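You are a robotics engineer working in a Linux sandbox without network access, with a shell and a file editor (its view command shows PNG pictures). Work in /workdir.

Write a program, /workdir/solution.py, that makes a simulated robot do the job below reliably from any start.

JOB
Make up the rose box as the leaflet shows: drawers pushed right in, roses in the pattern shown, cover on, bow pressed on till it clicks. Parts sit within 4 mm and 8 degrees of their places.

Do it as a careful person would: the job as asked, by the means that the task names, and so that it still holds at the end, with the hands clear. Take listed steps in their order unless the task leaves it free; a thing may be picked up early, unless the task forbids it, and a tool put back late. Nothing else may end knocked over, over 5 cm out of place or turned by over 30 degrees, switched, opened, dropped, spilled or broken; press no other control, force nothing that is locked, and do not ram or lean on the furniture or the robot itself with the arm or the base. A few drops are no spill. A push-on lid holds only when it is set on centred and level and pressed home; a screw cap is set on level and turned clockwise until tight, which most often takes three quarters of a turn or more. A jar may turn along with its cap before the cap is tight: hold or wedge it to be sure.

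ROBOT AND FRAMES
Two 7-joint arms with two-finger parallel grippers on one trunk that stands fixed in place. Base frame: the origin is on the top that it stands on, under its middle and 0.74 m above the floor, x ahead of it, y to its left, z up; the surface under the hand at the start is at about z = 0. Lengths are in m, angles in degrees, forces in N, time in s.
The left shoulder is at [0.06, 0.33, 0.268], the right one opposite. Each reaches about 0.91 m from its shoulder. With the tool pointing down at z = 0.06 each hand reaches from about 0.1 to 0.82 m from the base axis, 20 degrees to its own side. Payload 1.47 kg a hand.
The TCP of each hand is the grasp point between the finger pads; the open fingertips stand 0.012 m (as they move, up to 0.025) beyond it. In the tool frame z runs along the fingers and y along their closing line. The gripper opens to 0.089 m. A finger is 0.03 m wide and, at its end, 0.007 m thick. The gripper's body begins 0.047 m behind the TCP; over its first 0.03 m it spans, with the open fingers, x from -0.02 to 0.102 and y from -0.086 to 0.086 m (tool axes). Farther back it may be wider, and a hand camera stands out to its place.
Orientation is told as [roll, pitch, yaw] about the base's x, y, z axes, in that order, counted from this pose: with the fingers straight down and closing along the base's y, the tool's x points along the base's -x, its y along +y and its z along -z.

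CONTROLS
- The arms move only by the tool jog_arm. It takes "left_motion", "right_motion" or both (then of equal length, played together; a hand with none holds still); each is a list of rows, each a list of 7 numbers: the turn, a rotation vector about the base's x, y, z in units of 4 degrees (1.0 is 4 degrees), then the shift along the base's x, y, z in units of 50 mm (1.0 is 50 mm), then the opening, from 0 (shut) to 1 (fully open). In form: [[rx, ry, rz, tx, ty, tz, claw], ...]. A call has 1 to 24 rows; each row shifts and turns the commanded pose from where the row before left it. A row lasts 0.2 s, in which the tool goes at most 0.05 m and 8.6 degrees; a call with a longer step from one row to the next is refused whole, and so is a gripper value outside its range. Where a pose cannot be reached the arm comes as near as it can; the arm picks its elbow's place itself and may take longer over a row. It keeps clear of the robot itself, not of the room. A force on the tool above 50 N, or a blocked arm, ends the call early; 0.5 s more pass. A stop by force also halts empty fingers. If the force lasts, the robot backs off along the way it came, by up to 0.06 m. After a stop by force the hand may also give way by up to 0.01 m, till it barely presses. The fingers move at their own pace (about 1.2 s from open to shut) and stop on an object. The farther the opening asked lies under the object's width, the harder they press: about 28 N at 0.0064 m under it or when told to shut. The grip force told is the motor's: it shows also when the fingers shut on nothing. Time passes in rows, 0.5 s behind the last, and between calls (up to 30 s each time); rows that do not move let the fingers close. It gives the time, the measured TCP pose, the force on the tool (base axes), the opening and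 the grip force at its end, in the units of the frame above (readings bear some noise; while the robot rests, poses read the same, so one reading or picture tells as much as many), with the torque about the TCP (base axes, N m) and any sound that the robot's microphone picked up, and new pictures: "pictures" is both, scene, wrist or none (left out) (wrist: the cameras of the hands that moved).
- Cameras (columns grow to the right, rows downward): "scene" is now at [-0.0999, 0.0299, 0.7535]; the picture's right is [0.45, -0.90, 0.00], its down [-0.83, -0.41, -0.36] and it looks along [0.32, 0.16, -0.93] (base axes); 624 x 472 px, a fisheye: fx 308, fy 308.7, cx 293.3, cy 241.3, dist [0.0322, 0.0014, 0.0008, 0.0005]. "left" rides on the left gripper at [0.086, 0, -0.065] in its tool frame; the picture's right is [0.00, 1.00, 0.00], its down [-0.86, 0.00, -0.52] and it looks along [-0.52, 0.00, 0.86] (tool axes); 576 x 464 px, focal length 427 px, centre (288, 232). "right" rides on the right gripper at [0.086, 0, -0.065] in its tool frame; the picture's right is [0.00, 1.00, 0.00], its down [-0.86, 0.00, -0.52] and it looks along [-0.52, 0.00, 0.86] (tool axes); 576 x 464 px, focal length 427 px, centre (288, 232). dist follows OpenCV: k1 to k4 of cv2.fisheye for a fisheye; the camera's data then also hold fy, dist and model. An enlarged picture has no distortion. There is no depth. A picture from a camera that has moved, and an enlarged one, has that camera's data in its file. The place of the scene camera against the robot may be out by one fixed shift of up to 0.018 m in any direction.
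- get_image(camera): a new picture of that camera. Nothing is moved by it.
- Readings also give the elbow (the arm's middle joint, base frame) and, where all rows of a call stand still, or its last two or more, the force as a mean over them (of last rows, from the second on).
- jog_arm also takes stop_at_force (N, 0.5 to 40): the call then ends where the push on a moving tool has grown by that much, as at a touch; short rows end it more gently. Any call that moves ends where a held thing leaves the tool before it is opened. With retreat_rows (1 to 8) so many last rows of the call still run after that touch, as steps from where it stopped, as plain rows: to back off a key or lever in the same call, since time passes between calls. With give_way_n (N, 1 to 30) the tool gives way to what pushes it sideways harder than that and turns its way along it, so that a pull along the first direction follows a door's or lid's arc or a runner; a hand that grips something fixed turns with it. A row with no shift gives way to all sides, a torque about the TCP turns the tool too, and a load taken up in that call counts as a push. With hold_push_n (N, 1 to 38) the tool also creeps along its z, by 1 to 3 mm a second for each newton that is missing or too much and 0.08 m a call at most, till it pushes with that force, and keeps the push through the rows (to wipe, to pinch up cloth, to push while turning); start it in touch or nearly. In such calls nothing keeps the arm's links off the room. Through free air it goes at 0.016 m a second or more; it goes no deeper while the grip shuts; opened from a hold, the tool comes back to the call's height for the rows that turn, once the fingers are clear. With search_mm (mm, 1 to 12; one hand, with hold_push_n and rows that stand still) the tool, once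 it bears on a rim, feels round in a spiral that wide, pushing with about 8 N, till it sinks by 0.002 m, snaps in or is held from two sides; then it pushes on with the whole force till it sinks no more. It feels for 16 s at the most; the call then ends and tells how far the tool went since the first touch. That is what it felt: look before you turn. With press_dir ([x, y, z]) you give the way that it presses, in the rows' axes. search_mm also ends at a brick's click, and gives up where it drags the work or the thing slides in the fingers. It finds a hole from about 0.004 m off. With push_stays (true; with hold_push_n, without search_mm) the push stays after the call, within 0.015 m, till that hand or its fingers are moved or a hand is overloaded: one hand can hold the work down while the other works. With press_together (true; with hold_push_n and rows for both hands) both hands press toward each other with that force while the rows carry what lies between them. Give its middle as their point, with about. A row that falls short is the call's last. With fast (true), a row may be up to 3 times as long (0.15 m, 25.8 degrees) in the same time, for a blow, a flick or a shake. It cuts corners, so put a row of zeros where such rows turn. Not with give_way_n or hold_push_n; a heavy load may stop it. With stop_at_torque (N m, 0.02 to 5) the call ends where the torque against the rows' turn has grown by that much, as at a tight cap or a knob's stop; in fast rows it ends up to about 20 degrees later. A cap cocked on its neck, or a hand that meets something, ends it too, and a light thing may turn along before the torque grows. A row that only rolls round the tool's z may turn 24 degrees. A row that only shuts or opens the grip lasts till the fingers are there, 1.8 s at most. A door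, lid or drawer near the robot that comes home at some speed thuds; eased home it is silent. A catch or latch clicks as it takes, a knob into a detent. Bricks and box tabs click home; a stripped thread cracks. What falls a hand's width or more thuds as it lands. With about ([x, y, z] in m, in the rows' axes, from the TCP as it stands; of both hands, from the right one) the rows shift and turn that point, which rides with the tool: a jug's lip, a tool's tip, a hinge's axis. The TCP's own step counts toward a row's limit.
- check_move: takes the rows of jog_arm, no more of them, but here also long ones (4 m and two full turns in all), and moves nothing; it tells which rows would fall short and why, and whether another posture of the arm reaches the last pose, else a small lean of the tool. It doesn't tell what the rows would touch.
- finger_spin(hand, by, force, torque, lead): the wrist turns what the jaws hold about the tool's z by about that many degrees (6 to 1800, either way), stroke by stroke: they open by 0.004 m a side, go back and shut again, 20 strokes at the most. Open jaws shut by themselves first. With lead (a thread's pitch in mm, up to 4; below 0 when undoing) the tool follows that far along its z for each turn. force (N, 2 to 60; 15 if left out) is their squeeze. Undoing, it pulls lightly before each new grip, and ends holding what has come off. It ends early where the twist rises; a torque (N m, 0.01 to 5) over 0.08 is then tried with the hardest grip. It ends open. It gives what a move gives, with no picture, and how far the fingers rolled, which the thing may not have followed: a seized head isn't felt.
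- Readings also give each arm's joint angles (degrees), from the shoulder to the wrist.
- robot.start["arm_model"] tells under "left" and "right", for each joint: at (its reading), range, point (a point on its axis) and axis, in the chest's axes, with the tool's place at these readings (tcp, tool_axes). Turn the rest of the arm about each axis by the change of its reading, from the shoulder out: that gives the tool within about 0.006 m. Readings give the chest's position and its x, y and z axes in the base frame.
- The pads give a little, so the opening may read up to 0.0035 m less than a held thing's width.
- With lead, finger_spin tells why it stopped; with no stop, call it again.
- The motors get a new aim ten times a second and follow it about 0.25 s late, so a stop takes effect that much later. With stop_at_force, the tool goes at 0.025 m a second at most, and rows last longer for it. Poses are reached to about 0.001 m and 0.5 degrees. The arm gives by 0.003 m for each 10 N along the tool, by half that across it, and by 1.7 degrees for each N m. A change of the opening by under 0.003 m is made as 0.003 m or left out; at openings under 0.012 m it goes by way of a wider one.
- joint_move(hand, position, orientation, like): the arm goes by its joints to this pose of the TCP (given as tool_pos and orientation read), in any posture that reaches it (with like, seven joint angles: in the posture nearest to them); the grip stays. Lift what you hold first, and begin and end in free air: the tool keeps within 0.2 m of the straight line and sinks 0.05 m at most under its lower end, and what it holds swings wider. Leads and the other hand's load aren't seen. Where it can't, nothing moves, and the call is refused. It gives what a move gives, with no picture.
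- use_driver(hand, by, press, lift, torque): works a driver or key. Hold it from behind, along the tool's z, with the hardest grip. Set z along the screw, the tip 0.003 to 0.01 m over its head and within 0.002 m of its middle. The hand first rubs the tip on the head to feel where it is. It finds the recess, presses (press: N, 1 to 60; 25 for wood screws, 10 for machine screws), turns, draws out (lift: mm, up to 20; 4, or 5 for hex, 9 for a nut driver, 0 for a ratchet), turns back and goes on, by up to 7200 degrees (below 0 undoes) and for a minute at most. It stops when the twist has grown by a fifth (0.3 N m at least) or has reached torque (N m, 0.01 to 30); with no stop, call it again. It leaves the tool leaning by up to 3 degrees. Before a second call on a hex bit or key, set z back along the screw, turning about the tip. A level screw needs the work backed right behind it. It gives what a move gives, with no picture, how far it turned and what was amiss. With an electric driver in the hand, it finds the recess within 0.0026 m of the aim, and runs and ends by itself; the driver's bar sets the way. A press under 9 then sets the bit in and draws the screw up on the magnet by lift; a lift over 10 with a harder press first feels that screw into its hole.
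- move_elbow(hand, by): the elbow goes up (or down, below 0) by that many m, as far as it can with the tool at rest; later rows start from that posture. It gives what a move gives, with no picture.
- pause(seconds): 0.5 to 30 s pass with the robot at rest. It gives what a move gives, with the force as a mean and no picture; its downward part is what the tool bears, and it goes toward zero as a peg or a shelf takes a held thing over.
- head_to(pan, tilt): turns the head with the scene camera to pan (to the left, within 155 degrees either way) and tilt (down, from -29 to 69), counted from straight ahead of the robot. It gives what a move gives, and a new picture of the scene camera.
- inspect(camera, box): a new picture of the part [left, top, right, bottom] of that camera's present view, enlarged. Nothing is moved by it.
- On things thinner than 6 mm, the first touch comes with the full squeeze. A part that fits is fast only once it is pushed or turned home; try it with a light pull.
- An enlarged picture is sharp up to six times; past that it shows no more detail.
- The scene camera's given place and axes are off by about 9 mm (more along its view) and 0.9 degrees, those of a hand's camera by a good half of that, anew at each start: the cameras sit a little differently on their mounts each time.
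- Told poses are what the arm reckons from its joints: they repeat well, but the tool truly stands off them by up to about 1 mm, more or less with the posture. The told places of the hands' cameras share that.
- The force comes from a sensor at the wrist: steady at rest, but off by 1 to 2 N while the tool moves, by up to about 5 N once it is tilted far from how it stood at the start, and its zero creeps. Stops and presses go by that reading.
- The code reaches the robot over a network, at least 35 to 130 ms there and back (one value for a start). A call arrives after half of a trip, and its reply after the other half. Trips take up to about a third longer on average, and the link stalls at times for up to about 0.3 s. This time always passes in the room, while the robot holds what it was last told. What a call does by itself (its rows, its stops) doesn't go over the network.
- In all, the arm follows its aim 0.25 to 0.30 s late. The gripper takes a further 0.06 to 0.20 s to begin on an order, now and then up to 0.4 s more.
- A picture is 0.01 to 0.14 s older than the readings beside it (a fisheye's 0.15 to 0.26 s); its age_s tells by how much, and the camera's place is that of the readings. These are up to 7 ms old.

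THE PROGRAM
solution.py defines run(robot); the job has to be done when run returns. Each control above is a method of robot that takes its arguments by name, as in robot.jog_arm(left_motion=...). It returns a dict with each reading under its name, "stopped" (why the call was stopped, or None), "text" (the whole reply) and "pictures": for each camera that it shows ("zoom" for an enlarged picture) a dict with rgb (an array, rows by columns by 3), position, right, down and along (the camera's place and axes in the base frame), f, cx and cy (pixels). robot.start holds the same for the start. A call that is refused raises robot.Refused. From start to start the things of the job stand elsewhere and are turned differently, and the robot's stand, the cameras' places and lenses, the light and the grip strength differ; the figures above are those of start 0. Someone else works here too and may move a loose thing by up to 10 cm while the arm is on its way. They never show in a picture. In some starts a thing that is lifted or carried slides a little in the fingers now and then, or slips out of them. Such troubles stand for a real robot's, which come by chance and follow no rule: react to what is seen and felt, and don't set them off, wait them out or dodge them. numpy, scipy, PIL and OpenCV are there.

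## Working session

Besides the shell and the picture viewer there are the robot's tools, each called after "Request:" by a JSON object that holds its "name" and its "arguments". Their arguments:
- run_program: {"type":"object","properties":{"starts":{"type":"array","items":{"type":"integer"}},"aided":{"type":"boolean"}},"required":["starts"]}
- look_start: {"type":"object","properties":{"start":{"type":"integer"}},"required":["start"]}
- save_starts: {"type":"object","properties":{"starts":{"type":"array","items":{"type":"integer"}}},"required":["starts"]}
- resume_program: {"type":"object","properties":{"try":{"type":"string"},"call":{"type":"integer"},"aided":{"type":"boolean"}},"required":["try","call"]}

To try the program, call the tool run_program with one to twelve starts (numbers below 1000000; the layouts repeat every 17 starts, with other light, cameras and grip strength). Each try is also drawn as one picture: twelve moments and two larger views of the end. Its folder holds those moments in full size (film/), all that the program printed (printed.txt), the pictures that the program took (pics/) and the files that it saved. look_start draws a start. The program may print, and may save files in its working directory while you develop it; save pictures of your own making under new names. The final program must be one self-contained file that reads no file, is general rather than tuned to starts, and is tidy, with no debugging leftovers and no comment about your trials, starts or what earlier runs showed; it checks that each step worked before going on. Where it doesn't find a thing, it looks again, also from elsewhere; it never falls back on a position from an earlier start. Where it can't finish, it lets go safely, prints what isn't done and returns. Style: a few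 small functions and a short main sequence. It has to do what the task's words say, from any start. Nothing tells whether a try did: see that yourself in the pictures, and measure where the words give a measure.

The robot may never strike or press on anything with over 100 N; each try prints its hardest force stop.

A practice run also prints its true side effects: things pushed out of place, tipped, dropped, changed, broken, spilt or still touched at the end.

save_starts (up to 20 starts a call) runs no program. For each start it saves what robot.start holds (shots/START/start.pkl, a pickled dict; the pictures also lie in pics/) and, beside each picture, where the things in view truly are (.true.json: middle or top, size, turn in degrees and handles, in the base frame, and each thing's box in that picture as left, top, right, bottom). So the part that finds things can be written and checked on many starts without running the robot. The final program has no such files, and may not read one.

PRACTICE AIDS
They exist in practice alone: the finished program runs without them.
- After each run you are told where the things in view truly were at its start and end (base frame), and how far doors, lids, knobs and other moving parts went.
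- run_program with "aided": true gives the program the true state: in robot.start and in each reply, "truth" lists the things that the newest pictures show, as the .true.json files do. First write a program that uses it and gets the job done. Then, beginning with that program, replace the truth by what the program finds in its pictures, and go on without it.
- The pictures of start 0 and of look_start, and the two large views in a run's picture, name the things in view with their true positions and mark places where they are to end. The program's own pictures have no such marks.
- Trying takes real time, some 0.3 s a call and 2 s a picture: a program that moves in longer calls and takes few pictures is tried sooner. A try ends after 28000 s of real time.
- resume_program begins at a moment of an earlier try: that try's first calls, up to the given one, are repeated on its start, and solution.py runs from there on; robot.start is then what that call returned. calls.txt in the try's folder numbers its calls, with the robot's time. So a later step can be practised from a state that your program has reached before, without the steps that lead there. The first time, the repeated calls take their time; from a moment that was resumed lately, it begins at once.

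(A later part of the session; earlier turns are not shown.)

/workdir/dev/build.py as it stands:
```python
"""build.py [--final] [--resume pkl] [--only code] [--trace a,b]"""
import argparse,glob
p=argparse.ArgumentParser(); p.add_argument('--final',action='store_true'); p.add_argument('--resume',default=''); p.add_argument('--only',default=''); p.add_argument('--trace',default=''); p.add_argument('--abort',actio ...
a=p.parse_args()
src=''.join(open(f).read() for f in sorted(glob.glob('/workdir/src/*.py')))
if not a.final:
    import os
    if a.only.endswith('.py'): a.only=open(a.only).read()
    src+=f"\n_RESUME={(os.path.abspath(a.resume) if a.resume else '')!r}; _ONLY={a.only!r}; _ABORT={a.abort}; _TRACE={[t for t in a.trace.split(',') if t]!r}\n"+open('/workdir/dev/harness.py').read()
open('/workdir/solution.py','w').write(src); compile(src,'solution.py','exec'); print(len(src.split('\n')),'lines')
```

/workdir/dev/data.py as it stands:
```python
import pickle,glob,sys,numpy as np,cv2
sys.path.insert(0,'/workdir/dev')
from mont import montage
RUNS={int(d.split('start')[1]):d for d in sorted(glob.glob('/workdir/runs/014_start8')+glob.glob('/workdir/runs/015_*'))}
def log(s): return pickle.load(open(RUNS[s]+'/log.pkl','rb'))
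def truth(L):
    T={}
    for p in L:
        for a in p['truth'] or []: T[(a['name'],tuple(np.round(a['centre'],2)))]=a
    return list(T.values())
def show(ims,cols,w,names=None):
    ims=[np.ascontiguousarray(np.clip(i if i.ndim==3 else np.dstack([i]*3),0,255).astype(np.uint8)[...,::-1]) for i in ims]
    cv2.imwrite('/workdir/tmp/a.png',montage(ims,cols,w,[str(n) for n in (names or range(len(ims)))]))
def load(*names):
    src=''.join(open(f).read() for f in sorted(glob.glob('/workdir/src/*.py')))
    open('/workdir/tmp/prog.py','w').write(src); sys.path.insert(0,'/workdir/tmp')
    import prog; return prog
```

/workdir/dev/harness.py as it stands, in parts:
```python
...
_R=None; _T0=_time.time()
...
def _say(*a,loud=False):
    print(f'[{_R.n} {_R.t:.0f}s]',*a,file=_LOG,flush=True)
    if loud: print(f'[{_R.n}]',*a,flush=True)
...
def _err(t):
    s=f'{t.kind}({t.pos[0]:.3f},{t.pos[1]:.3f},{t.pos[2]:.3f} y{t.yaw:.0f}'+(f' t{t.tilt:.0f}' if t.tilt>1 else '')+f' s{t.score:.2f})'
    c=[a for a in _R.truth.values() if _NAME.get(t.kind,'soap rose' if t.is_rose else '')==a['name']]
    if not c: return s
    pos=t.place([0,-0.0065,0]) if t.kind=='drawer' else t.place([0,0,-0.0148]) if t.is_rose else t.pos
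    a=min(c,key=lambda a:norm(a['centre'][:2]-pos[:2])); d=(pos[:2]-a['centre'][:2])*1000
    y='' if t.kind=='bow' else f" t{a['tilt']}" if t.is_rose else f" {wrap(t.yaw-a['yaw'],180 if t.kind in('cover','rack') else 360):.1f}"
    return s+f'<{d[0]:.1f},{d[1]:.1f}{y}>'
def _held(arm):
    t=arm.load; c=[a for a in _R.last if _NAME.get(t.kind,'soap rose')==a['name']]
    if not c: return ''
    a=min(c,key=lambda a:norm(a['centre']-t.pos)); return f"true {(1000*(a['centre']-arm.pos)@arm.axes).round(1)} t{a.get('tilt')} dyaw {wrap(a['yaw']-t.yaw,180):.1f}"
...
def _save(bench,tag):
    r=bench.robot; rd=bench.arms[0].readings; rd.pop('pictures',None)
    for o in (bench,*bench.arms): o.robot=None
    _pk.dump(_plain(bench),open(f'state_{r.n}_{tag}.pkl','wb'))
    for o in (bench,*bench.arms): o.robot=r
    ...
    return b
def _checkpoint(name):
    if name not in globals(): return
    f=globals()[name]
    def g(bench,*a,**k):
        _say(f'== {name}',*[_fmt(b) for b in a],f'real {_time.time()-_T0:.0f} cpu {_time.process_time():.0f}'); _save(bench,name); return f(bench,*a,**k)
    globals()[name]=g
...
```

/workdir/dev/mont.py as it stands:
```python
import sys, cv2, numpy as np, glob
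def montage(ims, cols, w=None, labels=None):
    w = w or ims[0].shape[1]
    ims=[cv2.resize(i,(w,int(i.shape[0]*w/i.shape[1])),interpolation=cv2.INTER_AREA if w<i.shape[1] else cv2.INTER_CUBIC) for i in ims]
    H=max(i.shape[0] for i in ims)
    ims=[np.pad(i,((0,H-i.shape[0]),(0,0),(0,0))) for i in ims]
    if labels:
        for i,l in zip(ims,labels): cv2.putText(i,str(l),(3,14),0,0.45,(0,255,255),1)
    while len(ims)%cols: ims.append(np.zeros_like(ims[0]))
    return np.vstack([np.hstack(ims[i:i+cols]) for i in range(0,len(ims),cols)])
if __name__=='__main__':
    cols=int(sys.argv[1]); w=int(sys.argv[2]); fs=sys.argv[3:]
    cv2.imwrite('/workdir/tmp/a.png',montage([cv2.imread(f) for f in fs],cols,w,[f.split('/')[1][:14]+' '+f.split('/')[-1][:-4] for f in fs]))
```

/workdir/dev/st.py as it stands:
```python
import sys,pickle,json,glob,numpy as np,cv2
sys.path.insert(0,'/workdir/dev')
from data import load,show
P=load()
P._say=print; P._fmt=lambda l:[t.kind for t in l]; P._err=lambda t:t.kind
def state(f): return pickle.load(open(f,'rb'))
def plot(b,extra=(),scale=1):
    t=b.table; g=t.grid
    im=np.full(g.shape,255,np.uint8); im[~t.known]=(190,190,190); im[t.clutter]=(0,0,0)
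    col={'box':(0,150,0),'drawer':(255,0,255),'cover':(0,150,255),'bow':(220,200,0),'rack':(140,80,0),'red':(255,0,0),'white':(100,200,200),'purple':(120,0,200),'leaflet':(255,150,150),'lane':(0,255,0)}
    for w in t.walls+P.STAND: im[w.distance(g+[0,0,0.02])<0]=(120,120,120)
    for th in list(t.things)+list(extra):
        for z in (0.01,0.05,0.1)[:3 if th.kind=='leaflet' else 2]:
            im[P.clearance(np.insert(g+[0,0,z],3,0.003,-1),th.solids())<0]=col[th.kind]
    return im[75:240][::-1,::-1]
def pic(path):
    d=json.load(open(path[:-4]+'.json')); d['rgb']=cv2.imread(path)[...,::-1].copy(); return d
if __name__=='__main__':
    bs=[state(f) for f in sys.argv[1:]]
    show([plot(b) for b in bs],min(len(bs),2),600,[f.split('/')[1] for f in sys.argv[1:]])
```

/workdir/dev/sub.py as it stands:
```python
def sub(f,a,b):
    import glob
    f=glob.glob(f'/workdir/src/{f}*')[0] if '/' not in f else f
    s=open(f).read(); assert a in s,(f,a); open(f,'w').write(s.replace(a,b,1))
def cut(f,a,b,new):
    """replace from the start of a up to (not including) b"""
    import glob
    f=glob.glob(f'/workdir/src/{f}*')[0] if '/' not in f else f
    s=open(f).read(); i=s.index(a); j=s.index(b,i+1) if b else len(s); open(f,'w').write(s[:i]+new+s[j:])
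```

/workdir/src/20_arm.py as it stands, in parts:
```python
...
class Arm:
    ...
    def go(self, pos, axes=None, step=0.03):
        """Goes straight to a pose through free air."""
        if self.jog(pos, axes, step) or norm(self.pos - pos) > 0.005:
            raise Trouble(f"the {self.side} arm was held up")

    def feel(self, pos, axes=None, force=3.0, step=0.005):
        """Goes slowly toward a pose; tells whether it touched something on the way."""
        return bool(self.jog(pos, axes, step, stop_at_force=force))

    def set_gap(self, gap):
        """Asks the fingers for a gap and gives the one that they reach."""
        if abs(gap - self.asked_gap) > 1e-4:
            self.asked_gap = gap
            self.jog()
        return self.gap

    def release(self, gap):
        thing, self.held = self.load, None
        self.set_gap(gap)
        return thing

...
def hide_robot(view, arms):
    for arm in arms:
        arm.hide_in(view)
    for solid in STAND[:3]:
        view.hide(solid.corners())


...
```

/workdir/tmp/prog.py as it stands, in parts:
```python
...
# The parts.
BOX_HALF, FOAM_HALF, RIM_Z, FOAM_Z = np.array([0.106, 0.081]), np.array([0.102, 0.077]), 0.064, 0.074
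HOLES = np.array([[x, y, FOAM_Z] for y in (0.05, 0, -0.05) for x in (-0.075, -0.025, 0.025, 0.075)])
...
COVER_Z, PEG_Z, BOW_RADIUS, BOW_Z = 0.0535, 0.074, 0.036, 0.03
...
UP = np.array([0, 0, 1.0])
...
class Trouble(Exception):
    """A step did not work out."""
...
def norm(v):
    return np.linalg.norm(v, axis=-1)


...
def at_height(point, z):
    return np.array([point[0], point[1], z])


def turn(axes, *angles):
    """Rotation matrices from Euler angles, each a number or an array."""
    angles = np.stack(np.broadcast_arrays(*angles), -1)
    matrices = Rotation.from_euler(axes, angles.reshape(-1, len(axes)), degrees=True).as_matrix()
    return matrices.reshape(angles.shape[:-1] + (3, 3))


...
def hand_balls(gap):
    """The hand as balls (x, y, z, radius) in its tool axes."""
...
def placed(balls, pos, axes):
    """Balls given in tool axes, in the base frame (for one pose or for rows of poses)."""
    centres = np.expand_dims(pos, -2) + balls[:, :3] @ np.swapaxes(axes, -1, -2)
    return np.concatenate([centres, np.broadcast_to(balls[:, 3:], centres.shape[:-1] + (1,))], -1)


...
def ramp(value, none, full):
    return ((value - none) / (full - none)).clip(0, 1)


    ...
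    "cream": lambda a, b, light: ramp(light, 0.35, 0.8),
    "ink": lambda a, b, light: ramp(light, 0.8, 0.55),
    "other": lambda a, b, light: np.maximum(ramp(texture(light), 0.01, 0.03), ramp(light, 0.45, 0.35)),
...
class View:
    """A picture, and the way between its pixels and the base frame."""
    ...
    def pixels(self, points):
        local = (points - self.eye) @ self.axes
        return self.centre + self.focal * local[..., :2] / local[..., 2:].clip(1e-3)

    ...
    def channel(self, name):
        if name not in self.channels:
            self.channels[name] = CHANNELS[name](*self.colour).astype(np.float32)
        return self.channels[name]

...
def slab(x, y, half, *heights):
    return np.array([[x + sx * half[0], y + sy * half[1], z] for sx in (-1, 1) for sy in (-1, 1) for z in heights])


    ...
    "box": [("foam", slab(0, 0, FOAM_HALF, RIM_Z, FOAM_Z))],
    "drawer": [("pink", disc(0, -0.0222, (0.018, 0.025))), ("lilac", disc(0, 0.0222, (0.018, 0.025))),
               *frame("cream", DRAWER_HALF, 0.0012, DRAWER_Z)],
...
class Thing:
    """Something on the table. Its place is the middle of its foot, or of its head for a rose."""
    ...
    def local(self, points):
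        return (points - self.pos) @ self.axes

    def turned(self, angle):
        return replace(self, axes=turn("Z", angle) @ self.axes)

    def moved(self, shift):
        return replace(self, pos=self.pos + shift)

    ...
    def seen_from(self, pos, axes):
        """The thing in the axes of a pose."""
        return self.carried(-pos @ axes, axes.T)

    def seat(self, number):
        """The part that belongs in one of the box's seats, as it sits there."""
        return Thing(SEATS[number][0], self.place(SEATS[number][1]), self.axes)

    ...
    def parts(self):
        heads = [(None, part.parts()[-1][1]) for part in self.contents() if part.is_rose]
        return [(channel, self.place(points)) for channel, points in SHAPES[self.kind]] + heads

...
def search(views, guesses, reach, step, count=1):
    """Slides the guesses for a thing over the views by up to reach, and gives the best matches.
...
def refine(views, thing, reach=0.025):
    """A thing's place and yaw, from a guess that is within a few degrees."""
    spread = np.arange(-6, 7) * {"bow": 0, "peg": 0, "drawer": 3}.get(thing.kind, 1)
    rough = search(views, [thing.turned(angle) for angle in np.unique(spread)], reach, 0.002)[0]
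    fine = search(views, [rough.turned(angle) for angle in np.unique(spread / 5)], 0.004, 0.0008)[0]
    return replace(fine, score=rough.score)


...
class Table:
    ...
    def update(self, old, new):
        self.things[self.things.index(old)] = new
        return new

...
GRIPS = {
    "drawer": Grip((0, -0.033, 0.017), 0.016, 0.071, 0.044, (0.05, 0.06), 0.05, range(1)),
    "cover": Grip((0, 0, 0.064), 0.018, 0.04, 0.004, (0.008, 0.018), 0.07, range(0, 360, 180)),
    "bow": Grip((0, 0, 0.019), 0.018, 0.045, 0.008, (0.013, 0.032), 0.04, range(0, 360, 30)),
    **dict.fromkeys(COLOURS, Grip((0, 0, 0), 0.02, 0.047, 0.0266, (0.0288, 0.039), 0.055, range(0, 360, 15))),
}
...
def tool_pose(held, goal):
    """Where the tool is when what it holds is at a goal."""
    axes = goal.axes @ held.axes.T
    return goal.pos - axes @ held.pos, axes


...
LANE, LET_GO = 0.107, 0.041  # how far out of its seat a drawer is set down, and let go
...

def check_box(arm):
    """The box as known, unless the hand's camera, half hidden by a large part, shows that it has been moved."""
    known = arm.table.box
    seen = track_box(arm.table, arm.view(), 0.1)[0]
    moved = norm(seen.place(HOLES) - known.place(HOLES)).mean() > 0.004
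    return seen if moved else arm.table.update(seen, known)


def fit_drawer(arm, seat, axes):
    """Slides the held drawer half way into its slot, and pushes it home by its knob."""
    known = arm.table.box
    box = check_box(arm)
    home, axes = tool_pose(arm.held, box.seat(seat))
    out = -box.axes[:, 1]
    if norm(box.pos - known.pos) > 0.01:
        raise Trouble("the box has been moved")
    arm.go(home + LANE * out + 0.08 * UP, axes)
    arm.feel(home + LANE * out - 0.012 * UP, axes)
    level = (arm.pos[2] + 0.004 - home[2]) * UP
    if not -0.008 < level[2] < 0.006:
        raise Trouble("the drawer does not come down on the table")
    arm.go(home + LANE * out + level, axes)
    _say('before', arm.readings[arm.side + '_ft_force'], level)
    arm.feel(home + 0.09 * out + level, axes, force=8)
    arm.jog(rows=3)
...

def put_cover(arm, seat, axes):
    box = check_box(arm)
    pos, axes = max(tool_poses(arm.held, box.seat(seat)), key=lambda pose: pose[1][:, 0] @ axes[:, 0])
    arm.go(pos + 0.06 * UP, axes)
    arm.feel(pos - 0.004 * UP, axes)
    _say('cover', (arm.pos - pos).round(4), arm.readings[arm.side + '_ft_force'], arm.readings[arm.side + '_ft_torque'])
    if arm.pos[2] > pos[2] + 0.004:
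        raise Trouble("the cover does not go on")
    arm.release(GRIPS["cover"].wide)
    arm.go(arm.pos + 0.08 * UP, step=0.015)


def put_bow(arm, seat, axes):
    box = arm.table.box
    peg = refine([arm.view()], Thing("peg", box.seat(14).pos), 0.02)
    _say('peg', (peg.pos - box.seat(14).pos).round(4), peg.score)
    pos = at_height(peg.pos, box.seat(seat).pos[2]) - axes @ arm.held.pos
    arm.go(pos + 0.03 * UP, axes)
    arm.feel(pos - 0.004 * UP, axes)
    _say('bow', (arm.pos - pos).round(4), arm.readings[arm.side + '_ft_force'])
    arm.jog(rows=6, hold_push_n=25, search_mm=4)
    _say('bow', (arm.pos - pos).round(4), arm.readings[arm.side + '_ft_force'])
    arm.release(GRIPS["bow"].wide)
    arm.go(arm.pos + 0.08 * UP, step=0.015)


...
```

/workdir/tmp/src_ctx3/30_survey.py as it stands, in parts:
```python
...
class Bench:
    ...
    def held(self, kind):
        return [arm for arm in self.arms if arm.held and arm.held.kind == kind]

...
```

Request:
{"name": "resume_program", "arguments": {"try": "022_start2", "call": 431, "aided": true}}

```text
start 2: the program ran to its end; ended at 714 s after 97 calls; force stops 0; side effects: rb cover is still touched; picture: runs/024_start2/film.png
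truly, at the start (base frame, m): rose box middle [0.311, -0.097, 0.037], turned -89.0 degrees; soap drawer middle [0.493, -0.175, 0.015], turned -180.0 degrees; soap drawer middle [0.528, -0.34, 0.015], turned -178.0 degrees; soap rose middle [0.467, 0.242, 0.031], turned -55.0 degrees; soap rose middle [0.351, 0.111, 0.038], turned -99.0 degrees; soap rose middle [0.342, 0.054, 0.038], turned -99.0 degrees; soap rose middle [0.302, 0.177, 0.038], turned -99.0 degrees; soap rose middle [0.293, 0.12, 0.038], turned -99.0 degrees; soap rose middle [0.285, 0.062, 0.038], turned -99.0 degrees; soap rose middle [0.379, 0.269, 0.031], turned 111.0 degrees; soap rose middle [0.236, 0.128, 0.038], turned -99.0 degrees; soap rose middle [0.227, 0.071, 0.038], turned -99.0 degrees; soap rose middle [0.187, 0.194, 0.038], turned -99.0 degrees; soap rose middle [0.179, 0.137, 0.038], turned -99.0 degrees; soap rose middle [0.17, 0.08, 0.038], turned -99.0 degrees; clear cover middle [0.329, -0.316, 0.037], turned 2.0 degrees
truly, at the end (base frame, m): rose box middle [0.349, -0.127, 0.037], turned -92.0 degrees; soap drawer middle [0.31, -0.075, 0.019], turned -91.0 degrees; soap drawer middle [0.309, -0.176, 0.019], turned -91.0 degrees; soap rose middle [0.4, -0.053, 0.078], turned -59.0 degrees; soap rose middle [0.399, -0.103, 0.078], turned -70.0 degrees; soap rose middle [0.397, -0.153, 0.078], turned -68.0 degrees; soap rose middle [0.348, -0.151, 0.078], turned -70.0 degrees; soap rose middle [0.35, -0.052, 0.078], turned -89.0 degrees; soap rose middle [0.349, -0.102, 0.078], turned -104.0 degrees; soap rose middle [0.396, -0.203, 0.078], turned 110.0 degrees; soap rose middle [0.346, -0.201, 0.078], turned -142.0 degrees; soap rose middle [0.301, -0.051, 0.078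], turned -143.0 degrees; soap rose middle [0.299, -0.1, 0.078], turned -81.0 degrees; soap rose middle [0.298, -0.15, 0.078], turned -88.0 degrees; soap rose middle [0.296, -0.2, 0.078], turned -143.0 degrees; clear cover middle [0.349, -0.128, 0.123], turned 88.0 degrees
(0, 0, 0) 1 0 0 [-1. -2. -3.] c[-0. -1. 12.] t4 y0 | c[0. 1. 2.] t0 y0 z0 box [3. 2.] 0.0
(3, 0, 0) 0 0 0 [-0. -2. -3.] c[ 1. -1. 13.] t3 y0 | c[1. 1. 2.] t0 y0 z-0 box [4. 2.] -1.0
(-3, 0, 0) 0 0 0 [ 0. -2. -3.] c[-1. -1. 13.] t4 y0 | c[-1.  1.  2.] t0 y0 z-1 box [1. 3.] 0.0
(0, 3, 0) 0 0 0 [-1. -2. -2.] c[-1. -1. 13.] t4 y0 | c[ 1. -0.  2.] t0 y0 z-0 box [2. 5.] 0.0
(0, -3, 0) 0 0 0 [-1. -1. -3.] c[-0. -3. 13.] t4 y0 | c[ 1. -1.  2.] t0 y0 z0 box [2. 1.] 0.0
(2.5, 2.5, 0) 0 0 0 [-0. -1. -3.] c[-0. -1. 12.] t4 y0 | c[-1.  1.  2.] t0 y0 z-0 box [6. 5.] 0.0
(-2.5, -2.5, 0) 0 0 0 [-1. -1. -4.] c[-1. -2. 13.] t4 y0 | c[-0. -1.  2.] t0 y0 z-0 box [0. 1.] 0.0
(0, 0, 2) 0 0 0 [-1. -2. -3.] c[-1. -1. 12.] t4 y0 | c[0. 0. 2.] t0 y0 z-0 box [2. 3.] 1.0
(0, 0, -2) 1 0 0 [-1. -2. -3.] c[-0. -1. 13.] t3 y0 | c[ 1. -0.  2.] t0 y0 z-1 box [2. 2.] -1.0
(1.5, -1.5, 1.5) 0 0 0 [-0. -2. -3.] c[-0. -2. 13.] t4 y0 | c[ 1. -0.  2.] t0 y0 z-1 box [3. 2.] 0.0
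(-1.5, 1.5, -1.5) 0 0 0 [ 0. -3. -3.] c[ 1. -1. 13.] t3 y0 | c[1. 1. 2.] t0 y0 z-1 box [0. 3.] -1.0
(1.5, 1.5, -1.5) 0 0 0 [-0. -1. -2.] c[ 0. -1. 13.] t3 y0 | c[0. 0. 2.] t0 y0 z-1 box [3. 5.] -1.0
[528] END real 204s cpu 1s
```

```bash
cd /workdir/dev && python3 - <<'EOF'
from sub import *
sub('00','np.array([0.102, 0.077]), 0.064, 0.074','np.array([0.102, 0.077]), 0.066, 0.074')
sub('15','''    "ink": lambda''','''    "dim": lambda a, b, light: ramp(light, 0.72, 0.45),
    "ink": lambda''')
sub('16','''    "drawer": [("pink"''','''    "veiled box": [("dim", np.r_[slab(0, 0, FOAM_HALF, FOAM_Z), slab(0, 0, (0.09, 0.065), 0.1)])],
    "drawer": [("pink"''')
cut('50','def check_box(','def fit_drawer(','''def check_box(arm, view):
    """The box as it is known, if a picture that is half hidden by a large part shows it still there."""
    box = arm.table.box
    seen = refine([view], Thing("veiled box", box.pos, box.axes) if arm.held.kind == "cover" else box, 0.12)
    off = norm(seen.place(HOLES) - box.place(HOLES)).mean()
    _say('check_box', round(off, 4), round(seen.score, 2))
    if off > 0.006:
        arm.table.update(box, replace(box, pos=seen.pos, axes=seen.axes))
        raise Trouble("the box is not where it was")
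    return box


''')
sub('50','''    known = arm.table.box
    box = check_box(arm)
''','''    box = check_box(arm, arm.view())
''')
sub('50','''    if norm(box.pos - known.pos) > 0.01:
        raise Trouble("the box has been moved")
    arm.go(home + LANE''','''    arm.go(home + LANE''')
cut('50','def put_cover(','def put_bow(','''def nest_cover(arm, goal, corner):
    """Lowers one corner of the held cover beside the foam, draws it against the foam, and lets the rest down."""
    signs = np.r_[corner, 0]
    point = signs * np.r_[FOAM_HALF, 0]

    def pose(out, height, tilt):
        axes = goal.axes @ turn("XY", -3.2 * tilt * signs[1], 2.5 * tilt * signs[0])
        place = goal.place(point + out * signs) + height * UP - axes @ point
        return tool_pose(arm.held, replace(goal, pos=place, axes=axes))

    for step in ((0.003, 0.014, 1), (0.003, 0.002, 1), (-0.004, 0.002, 1), (-0.003, 0.003, 0), (-0.003, -0.005, 0)):
        touched = arm.feel(*pose(*step), force=5, step=0.004)
        _say('nest', step, touched, (arm.pos - pose(*step)[0]).round(4))
    return goal.moved(-0.003 * goal.axes @ signs)


def put_cover(arm, seat, axes):
    """Puts the held cover on, and feels with the open fingers whether its top is as low as it should be."""
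    view, grip = arm.view(), GRIPS["cover"]
    box = check_box(arm, view)
    guesses = [arm.load.turned(angle).moved(-sag * UP) for angle, sag in product(np.arange(-8, 8.1, 0.5), (0, 0.003, 0.006))]
    seen = search([view], guesses, 0.001, 0.0012)[0]
    _say('cover in hand', _err(seen), _err(arm.load), _held(arm))
    if seen.score > 0.06:
        arm.held = seen.seen_from(arm.pos, arm.axes)
    goal = max((box.seat(seat), box.seat(seat).turned(180)), key=lambda goal: goal.axes[:, 0] @ arm.load.axes[:, 0])
    arm.go(*tool_pose(arm.held, goal.moved(0.06 * UP)))
    for corner in ((1, 1), (-1, -1), (1, -1)):
        goal = nest_cover(arm, goal, corner)
        cover = arm.release(grip.wide)
        arm.feel(arm.pos - 0.016 * UP, force=5)
        top = arm.lowest()
        _say('cover top', round(top, 4))
        if top < goal.pos[2] + COVER_Z + 0.002:
            arm.table.update(box, box.moved(goal.pos - box.seat(seat).pos))
            return arm.go(arm.pos + 0.09 * UP, step=0.015)
        arm.go(arm.pos + 0.004 * UP)
        arm.set_gap(grip.tight)
        arm.held = replace(cover, pos=at_height(cover.pos, top - COVER_Z)).seen_from(arm.pos, arm.axes)
        arm.feel(arm.pos + 0.015 * UP, force=10)
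    raise Trouble("the cover does not go down")


''')
sub('20','''    def release(''','''    def lowest(self):
        """The height of the fingers' lowest point."""
        balls = placed(hand_balls(self.gap), self.pos, self.axes)
        return (balls[:, 2] - balls[:, 3]).min()

    def release(''')
H='/workdir/dev/harness.py'
sub(H,"_save(bench,name); return f(bench,*a,**k)","_save(bench,name); _drawers(); return f(bench,*a,**k)")
sub(H,"def _checkpoint(name):","""def _drawers():
    b=[a for a in _R.last if a['name']=='rose box']
    if b:
        B=Thing('box',np.array(b[0]['centre']),turn('Z',b[0]['yaw'])); d=[B.local(np.array(a['centre'])) for a in _R.last if a['name']=='soap drawer']
        d=[round(1000*(p[1]+0.0375),1) for p in d if abs(p[0])<0.06 and abs(p[1])<0.07]
        if d: _say('drawers at',d)
def _checkpoint(name):""")
EOF
cd .. && python3 - <<'EOF'
import sys; sys.path.insert(0,'dev')
import shutil; shutil.copy('runs/022_start2/state_417_fetch.pkl','tmp/state_417_x.pkl')
EOF
python3 dev/build.py --resume tmp/state_431_x.pkl --abort
```

```text
1887 lines
```

Request:
{"name": "resume_program", "arguments": {"try": "022_start2", "call": 431, "aided": true}}

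```text
start 2: the program ran to its end; ended at 661 s after 30 calls; force stops 0; side effects: none; picture: runs/025_start2/film.png
truly, at the start (base frame, m): rose box middle [0.311, -0.097, 0.037], turned -89.0 degrees; soap drawer middle [0.493, -0.175, 0.015], turned -180.0 degrees; soap drawer middle [0.528, -0.34, 0.015], turned -178.0 degrees; soap rose middle [0.467, 0.242, 0.031], turned -55.0 degrees; soap rose middle [0.351, 0.111, 0.038], turned -99.0 degrees; soap rose middle [0.342, 0.054, 0.038], turned -99.0 degrees; soap rose middle [0.302, 0.177, 0.038], turned -99.0 degrees; soap rose middle [0.293, 0.12, 0.038], turned -99.0 degrees; soap rose middle [0.285, 0.062, 0.038], turned -99.0 degrees; soap rose middle [0.379, 0.269, 0.031], turned 111.0 degrees; soap rose middle [0.236, 0.128, 0.038], turned -99.0 degrees; soap rose middle [0.227, 0.071, 0.038], turned -99.0 degrees; soap rose middle [0.187, 0.194, 0.038], turned -99.0 degrees; soap rose middle [0.179, 0.137, 0.038], turned -99.0 degrees; soap rose middle [0.17, 0.08, 0.038], turned -99.0 degrees; clear cover middle [0.329, -0.316, 0.037], turned 2.0 degrees
truly, at the end (base frame, m): rose box middle [0.316, -0.099, 0.037], turned -90.0 degrees; soap drawer middle [0.276, -0.049, 0.019], turned -88.0 degrees; soap drawer middle [0.279, -0.149, 0.019], turned -89.0 degrees; soap rose middle [0.366, -0.023, 0.078], turned -57.0 degrees; soap rose middle [0.366, -0.074, 0.078], turned -68.0 degrees; soap rose middle [0.367, -0.123, 0.078], turned -66.0 degrees; soap rose middle [0.317, -0.124, 0.078], turned -68.0 degrees; soap rose middle [0.315, -0.024, 0.078], turned -88.0 degrees; soap rose middle [0.316, -0.074, 0.078], turned -102.0 degrees; soap rose middle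 [0.366, -0.173, 0.078], turned 111.0 degrees; soap rose middle [0.317, -0.173, 0.078], turned -140.0 degrees; soap rose middle [0.266, -0.024, 0.078], turned -141.0 degrees; soap rose middle [0.266, -0.074, 0.078], turned -79.0 degrees; soap rose middle [0.266, -0.124, 0.078], turned -86.0 degrees; soap rose middle [0.267, -0.174, 0.078], turned -141.0 degrees; clear cover middle [0.316, -0.098, 0.103], turned 90.0 degrees
[461] END real 76s cpu 1s
```

```bash
cd /workdir && cat runs/025_start2/log.txt | cut -c1-200; python3 dev/mont.py 3 420 $(ls runs/025_start2/pics/*t.png | tail -3)
```

```text
[431 617s] == restore_room real 0 cpu 0
[431 617s] drawers at [np.float64(-2.6), np.float64(-0.4)]
[433 618s] check_box 0.0051 0.61
[433 618s] cover in hand cover(0.312,-0.080,0.205 y91 s0.06)<-0.0,1.3 2.3> cover(0.312,-0.080,0.208 y91 s0.42)<-0.3,0.7 1.8> true [-1.3  0.2 45.1] t1 dyaw -1.8
[435 622s] nest (0.003, 0.014, 1) False [ 0.0003 -0.0002 -0.0003]
[436 623s] nest (0.003, 0.002, 1) False [ 0.0002  0.0002 -0.0007]
[437 624s] nest (-0.004, 0.002, 1) False [-0.0005  0.0008  0.0003]
[438 625s] nest (-0.003, 0.003, 0) False [ 0.0002  0.0002 -0.0004]
[439 626s] nest (-0.003, -0.005, 0) True [0.001  0.0004 0.0019]
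[441 629s] cover top 0.1198
[442 631s] == fetch [15] real 26 cpu 1
[442 631s] drawers at [np.float64(-2.5), np.float64(0.5)]
[442 631s] plan bow(0.459,-0.050,0.000 y0 s0.47) right 15 0.5 180
[447 635s] hover bow(0.458,-0.050,0.000 y0 s0.63) [-0.001  -0.0006  0.    ] 0.61
[454 645s] peg [-0.0001  0.0022  0.    ] 0.9944100975990295
[456 648s] bow [ 0.0014 -0.0003  0.0182] [0.1, -0.2, -0.3]
[457 653s]    text: the right tool went since the first touch: [-0.0023, -0.0029, -0.0185]
[457 653s]    text: heard: snap
[457 653s]    text: stopped in row 6 (right hand): it sank and bears again, or is held from two sides; the commanded pose is now the measured one
[457 653s] bow [-0.0012 -0.003  -0.0006] [-1.2, -1.1, 1.6]
[461 661s] END real 76s cpu 1s
```

View /workdir/tmp/a.png

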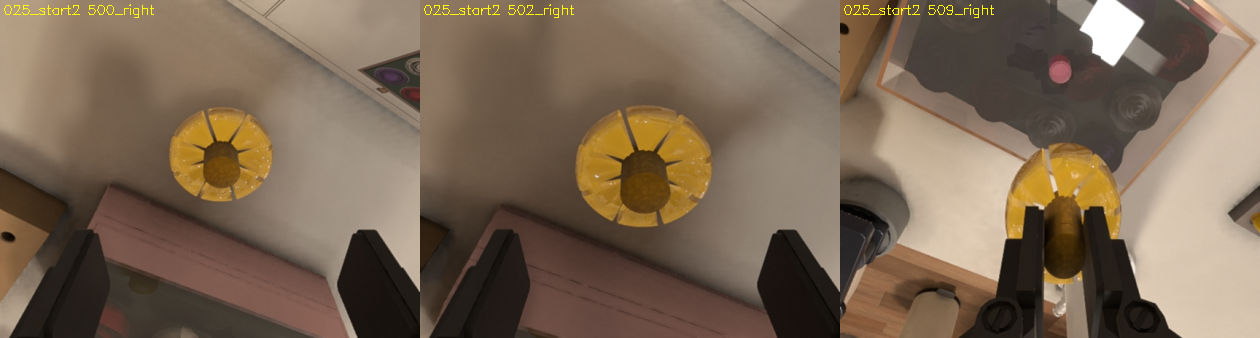

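```bash
cd /workdir/dev && cat > w2.py <<'EOF'
from st import *
b=state('/workdir/tmp/state_431_x.pkl'); arm=b.arms[0]
v=P.View(arm.camera,pic('/workdir/runs/022_start2/pics/484_right.png')); P.hide_robot(v,b.arms)
im=v.picture['rgb'].copy()
for ch,pts in arm.load.parts():
    a,c=pts[0],pts[-1]
    for p in v.pixels(np.linspace(a,c,30)): cv2.circle(im,tuple(int(x) for x in p.clip(-99,999)),1,(0,255,0),-1)
for sag in (0,0.003):
  print([round(P.search([v],[arm.load.turned(a).moved(-sag*P.UP)],0.001,0.0012)[0].score,3) for a in np.arange(-4,3,1)])
show([im,255*v.channel('copper')*v.channels['seen']+40*v.channels['seen']],2,576)
print({k:v for k,v in arm.readings.items() if not k.startswith(('left','right','chest','arm_model','truth','text'))})
EOF
python3 w2.py
```

```text
[0.056, 0.057, 0.051, 0.04, 0.019, 0.003, -0.008]
[0.019, 0.029, 0.04, 0.047, 0.056, 0.061, 0.056]
{'stopped': None, 'time': 616.6, 'head pan, tilt': [10.1, 58.0], 'taken': '', 'the left forearm leant on something, up to 50 N': '', 'hardest press of base, trunk or arm so far': '71 N', 'stops so far': '38, the hardest at 243 N', 'stopped (left hand)': 'the force on the tool passed its limit at 75 N (the readings are from after the stop); the commanded pose is now the measured one', 'the left forearm leant on something, up to 30 N': '', 'the left forearm leant on something, up to 47 N': '', 'the left forearm leant on something, up to 43 N': '', 'the left forearm leant on something, up to 31 N': '', 'the left forearm leant on something, up to 71 N': '', 'the left forearm leant on something, up to 20 N': '', 'the left forearm leant on something, up to 80 N': '', 'the left forearm leant on something, up to 13 N': '', 'the left forearm leant on something, up to 98 N': '', 'the left forearm leant on something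, up to 34 N': '', 'stopped in row 19 (right hand)': "the force on the tool changed by as much as was asked; the commanded pose now lies on the row's line, as far along as the tool got", 'stopped in row 9 (left hand)': "the force on the tool changed by as much as was asked; the commanded pose now lies on the row's line, as far along as the tool got", 'stopped in row 9 (right hand)': "the force on the tool changed by as much as was asked; the commanded pose now lies on the row's line, as far along as the tool got"}
```

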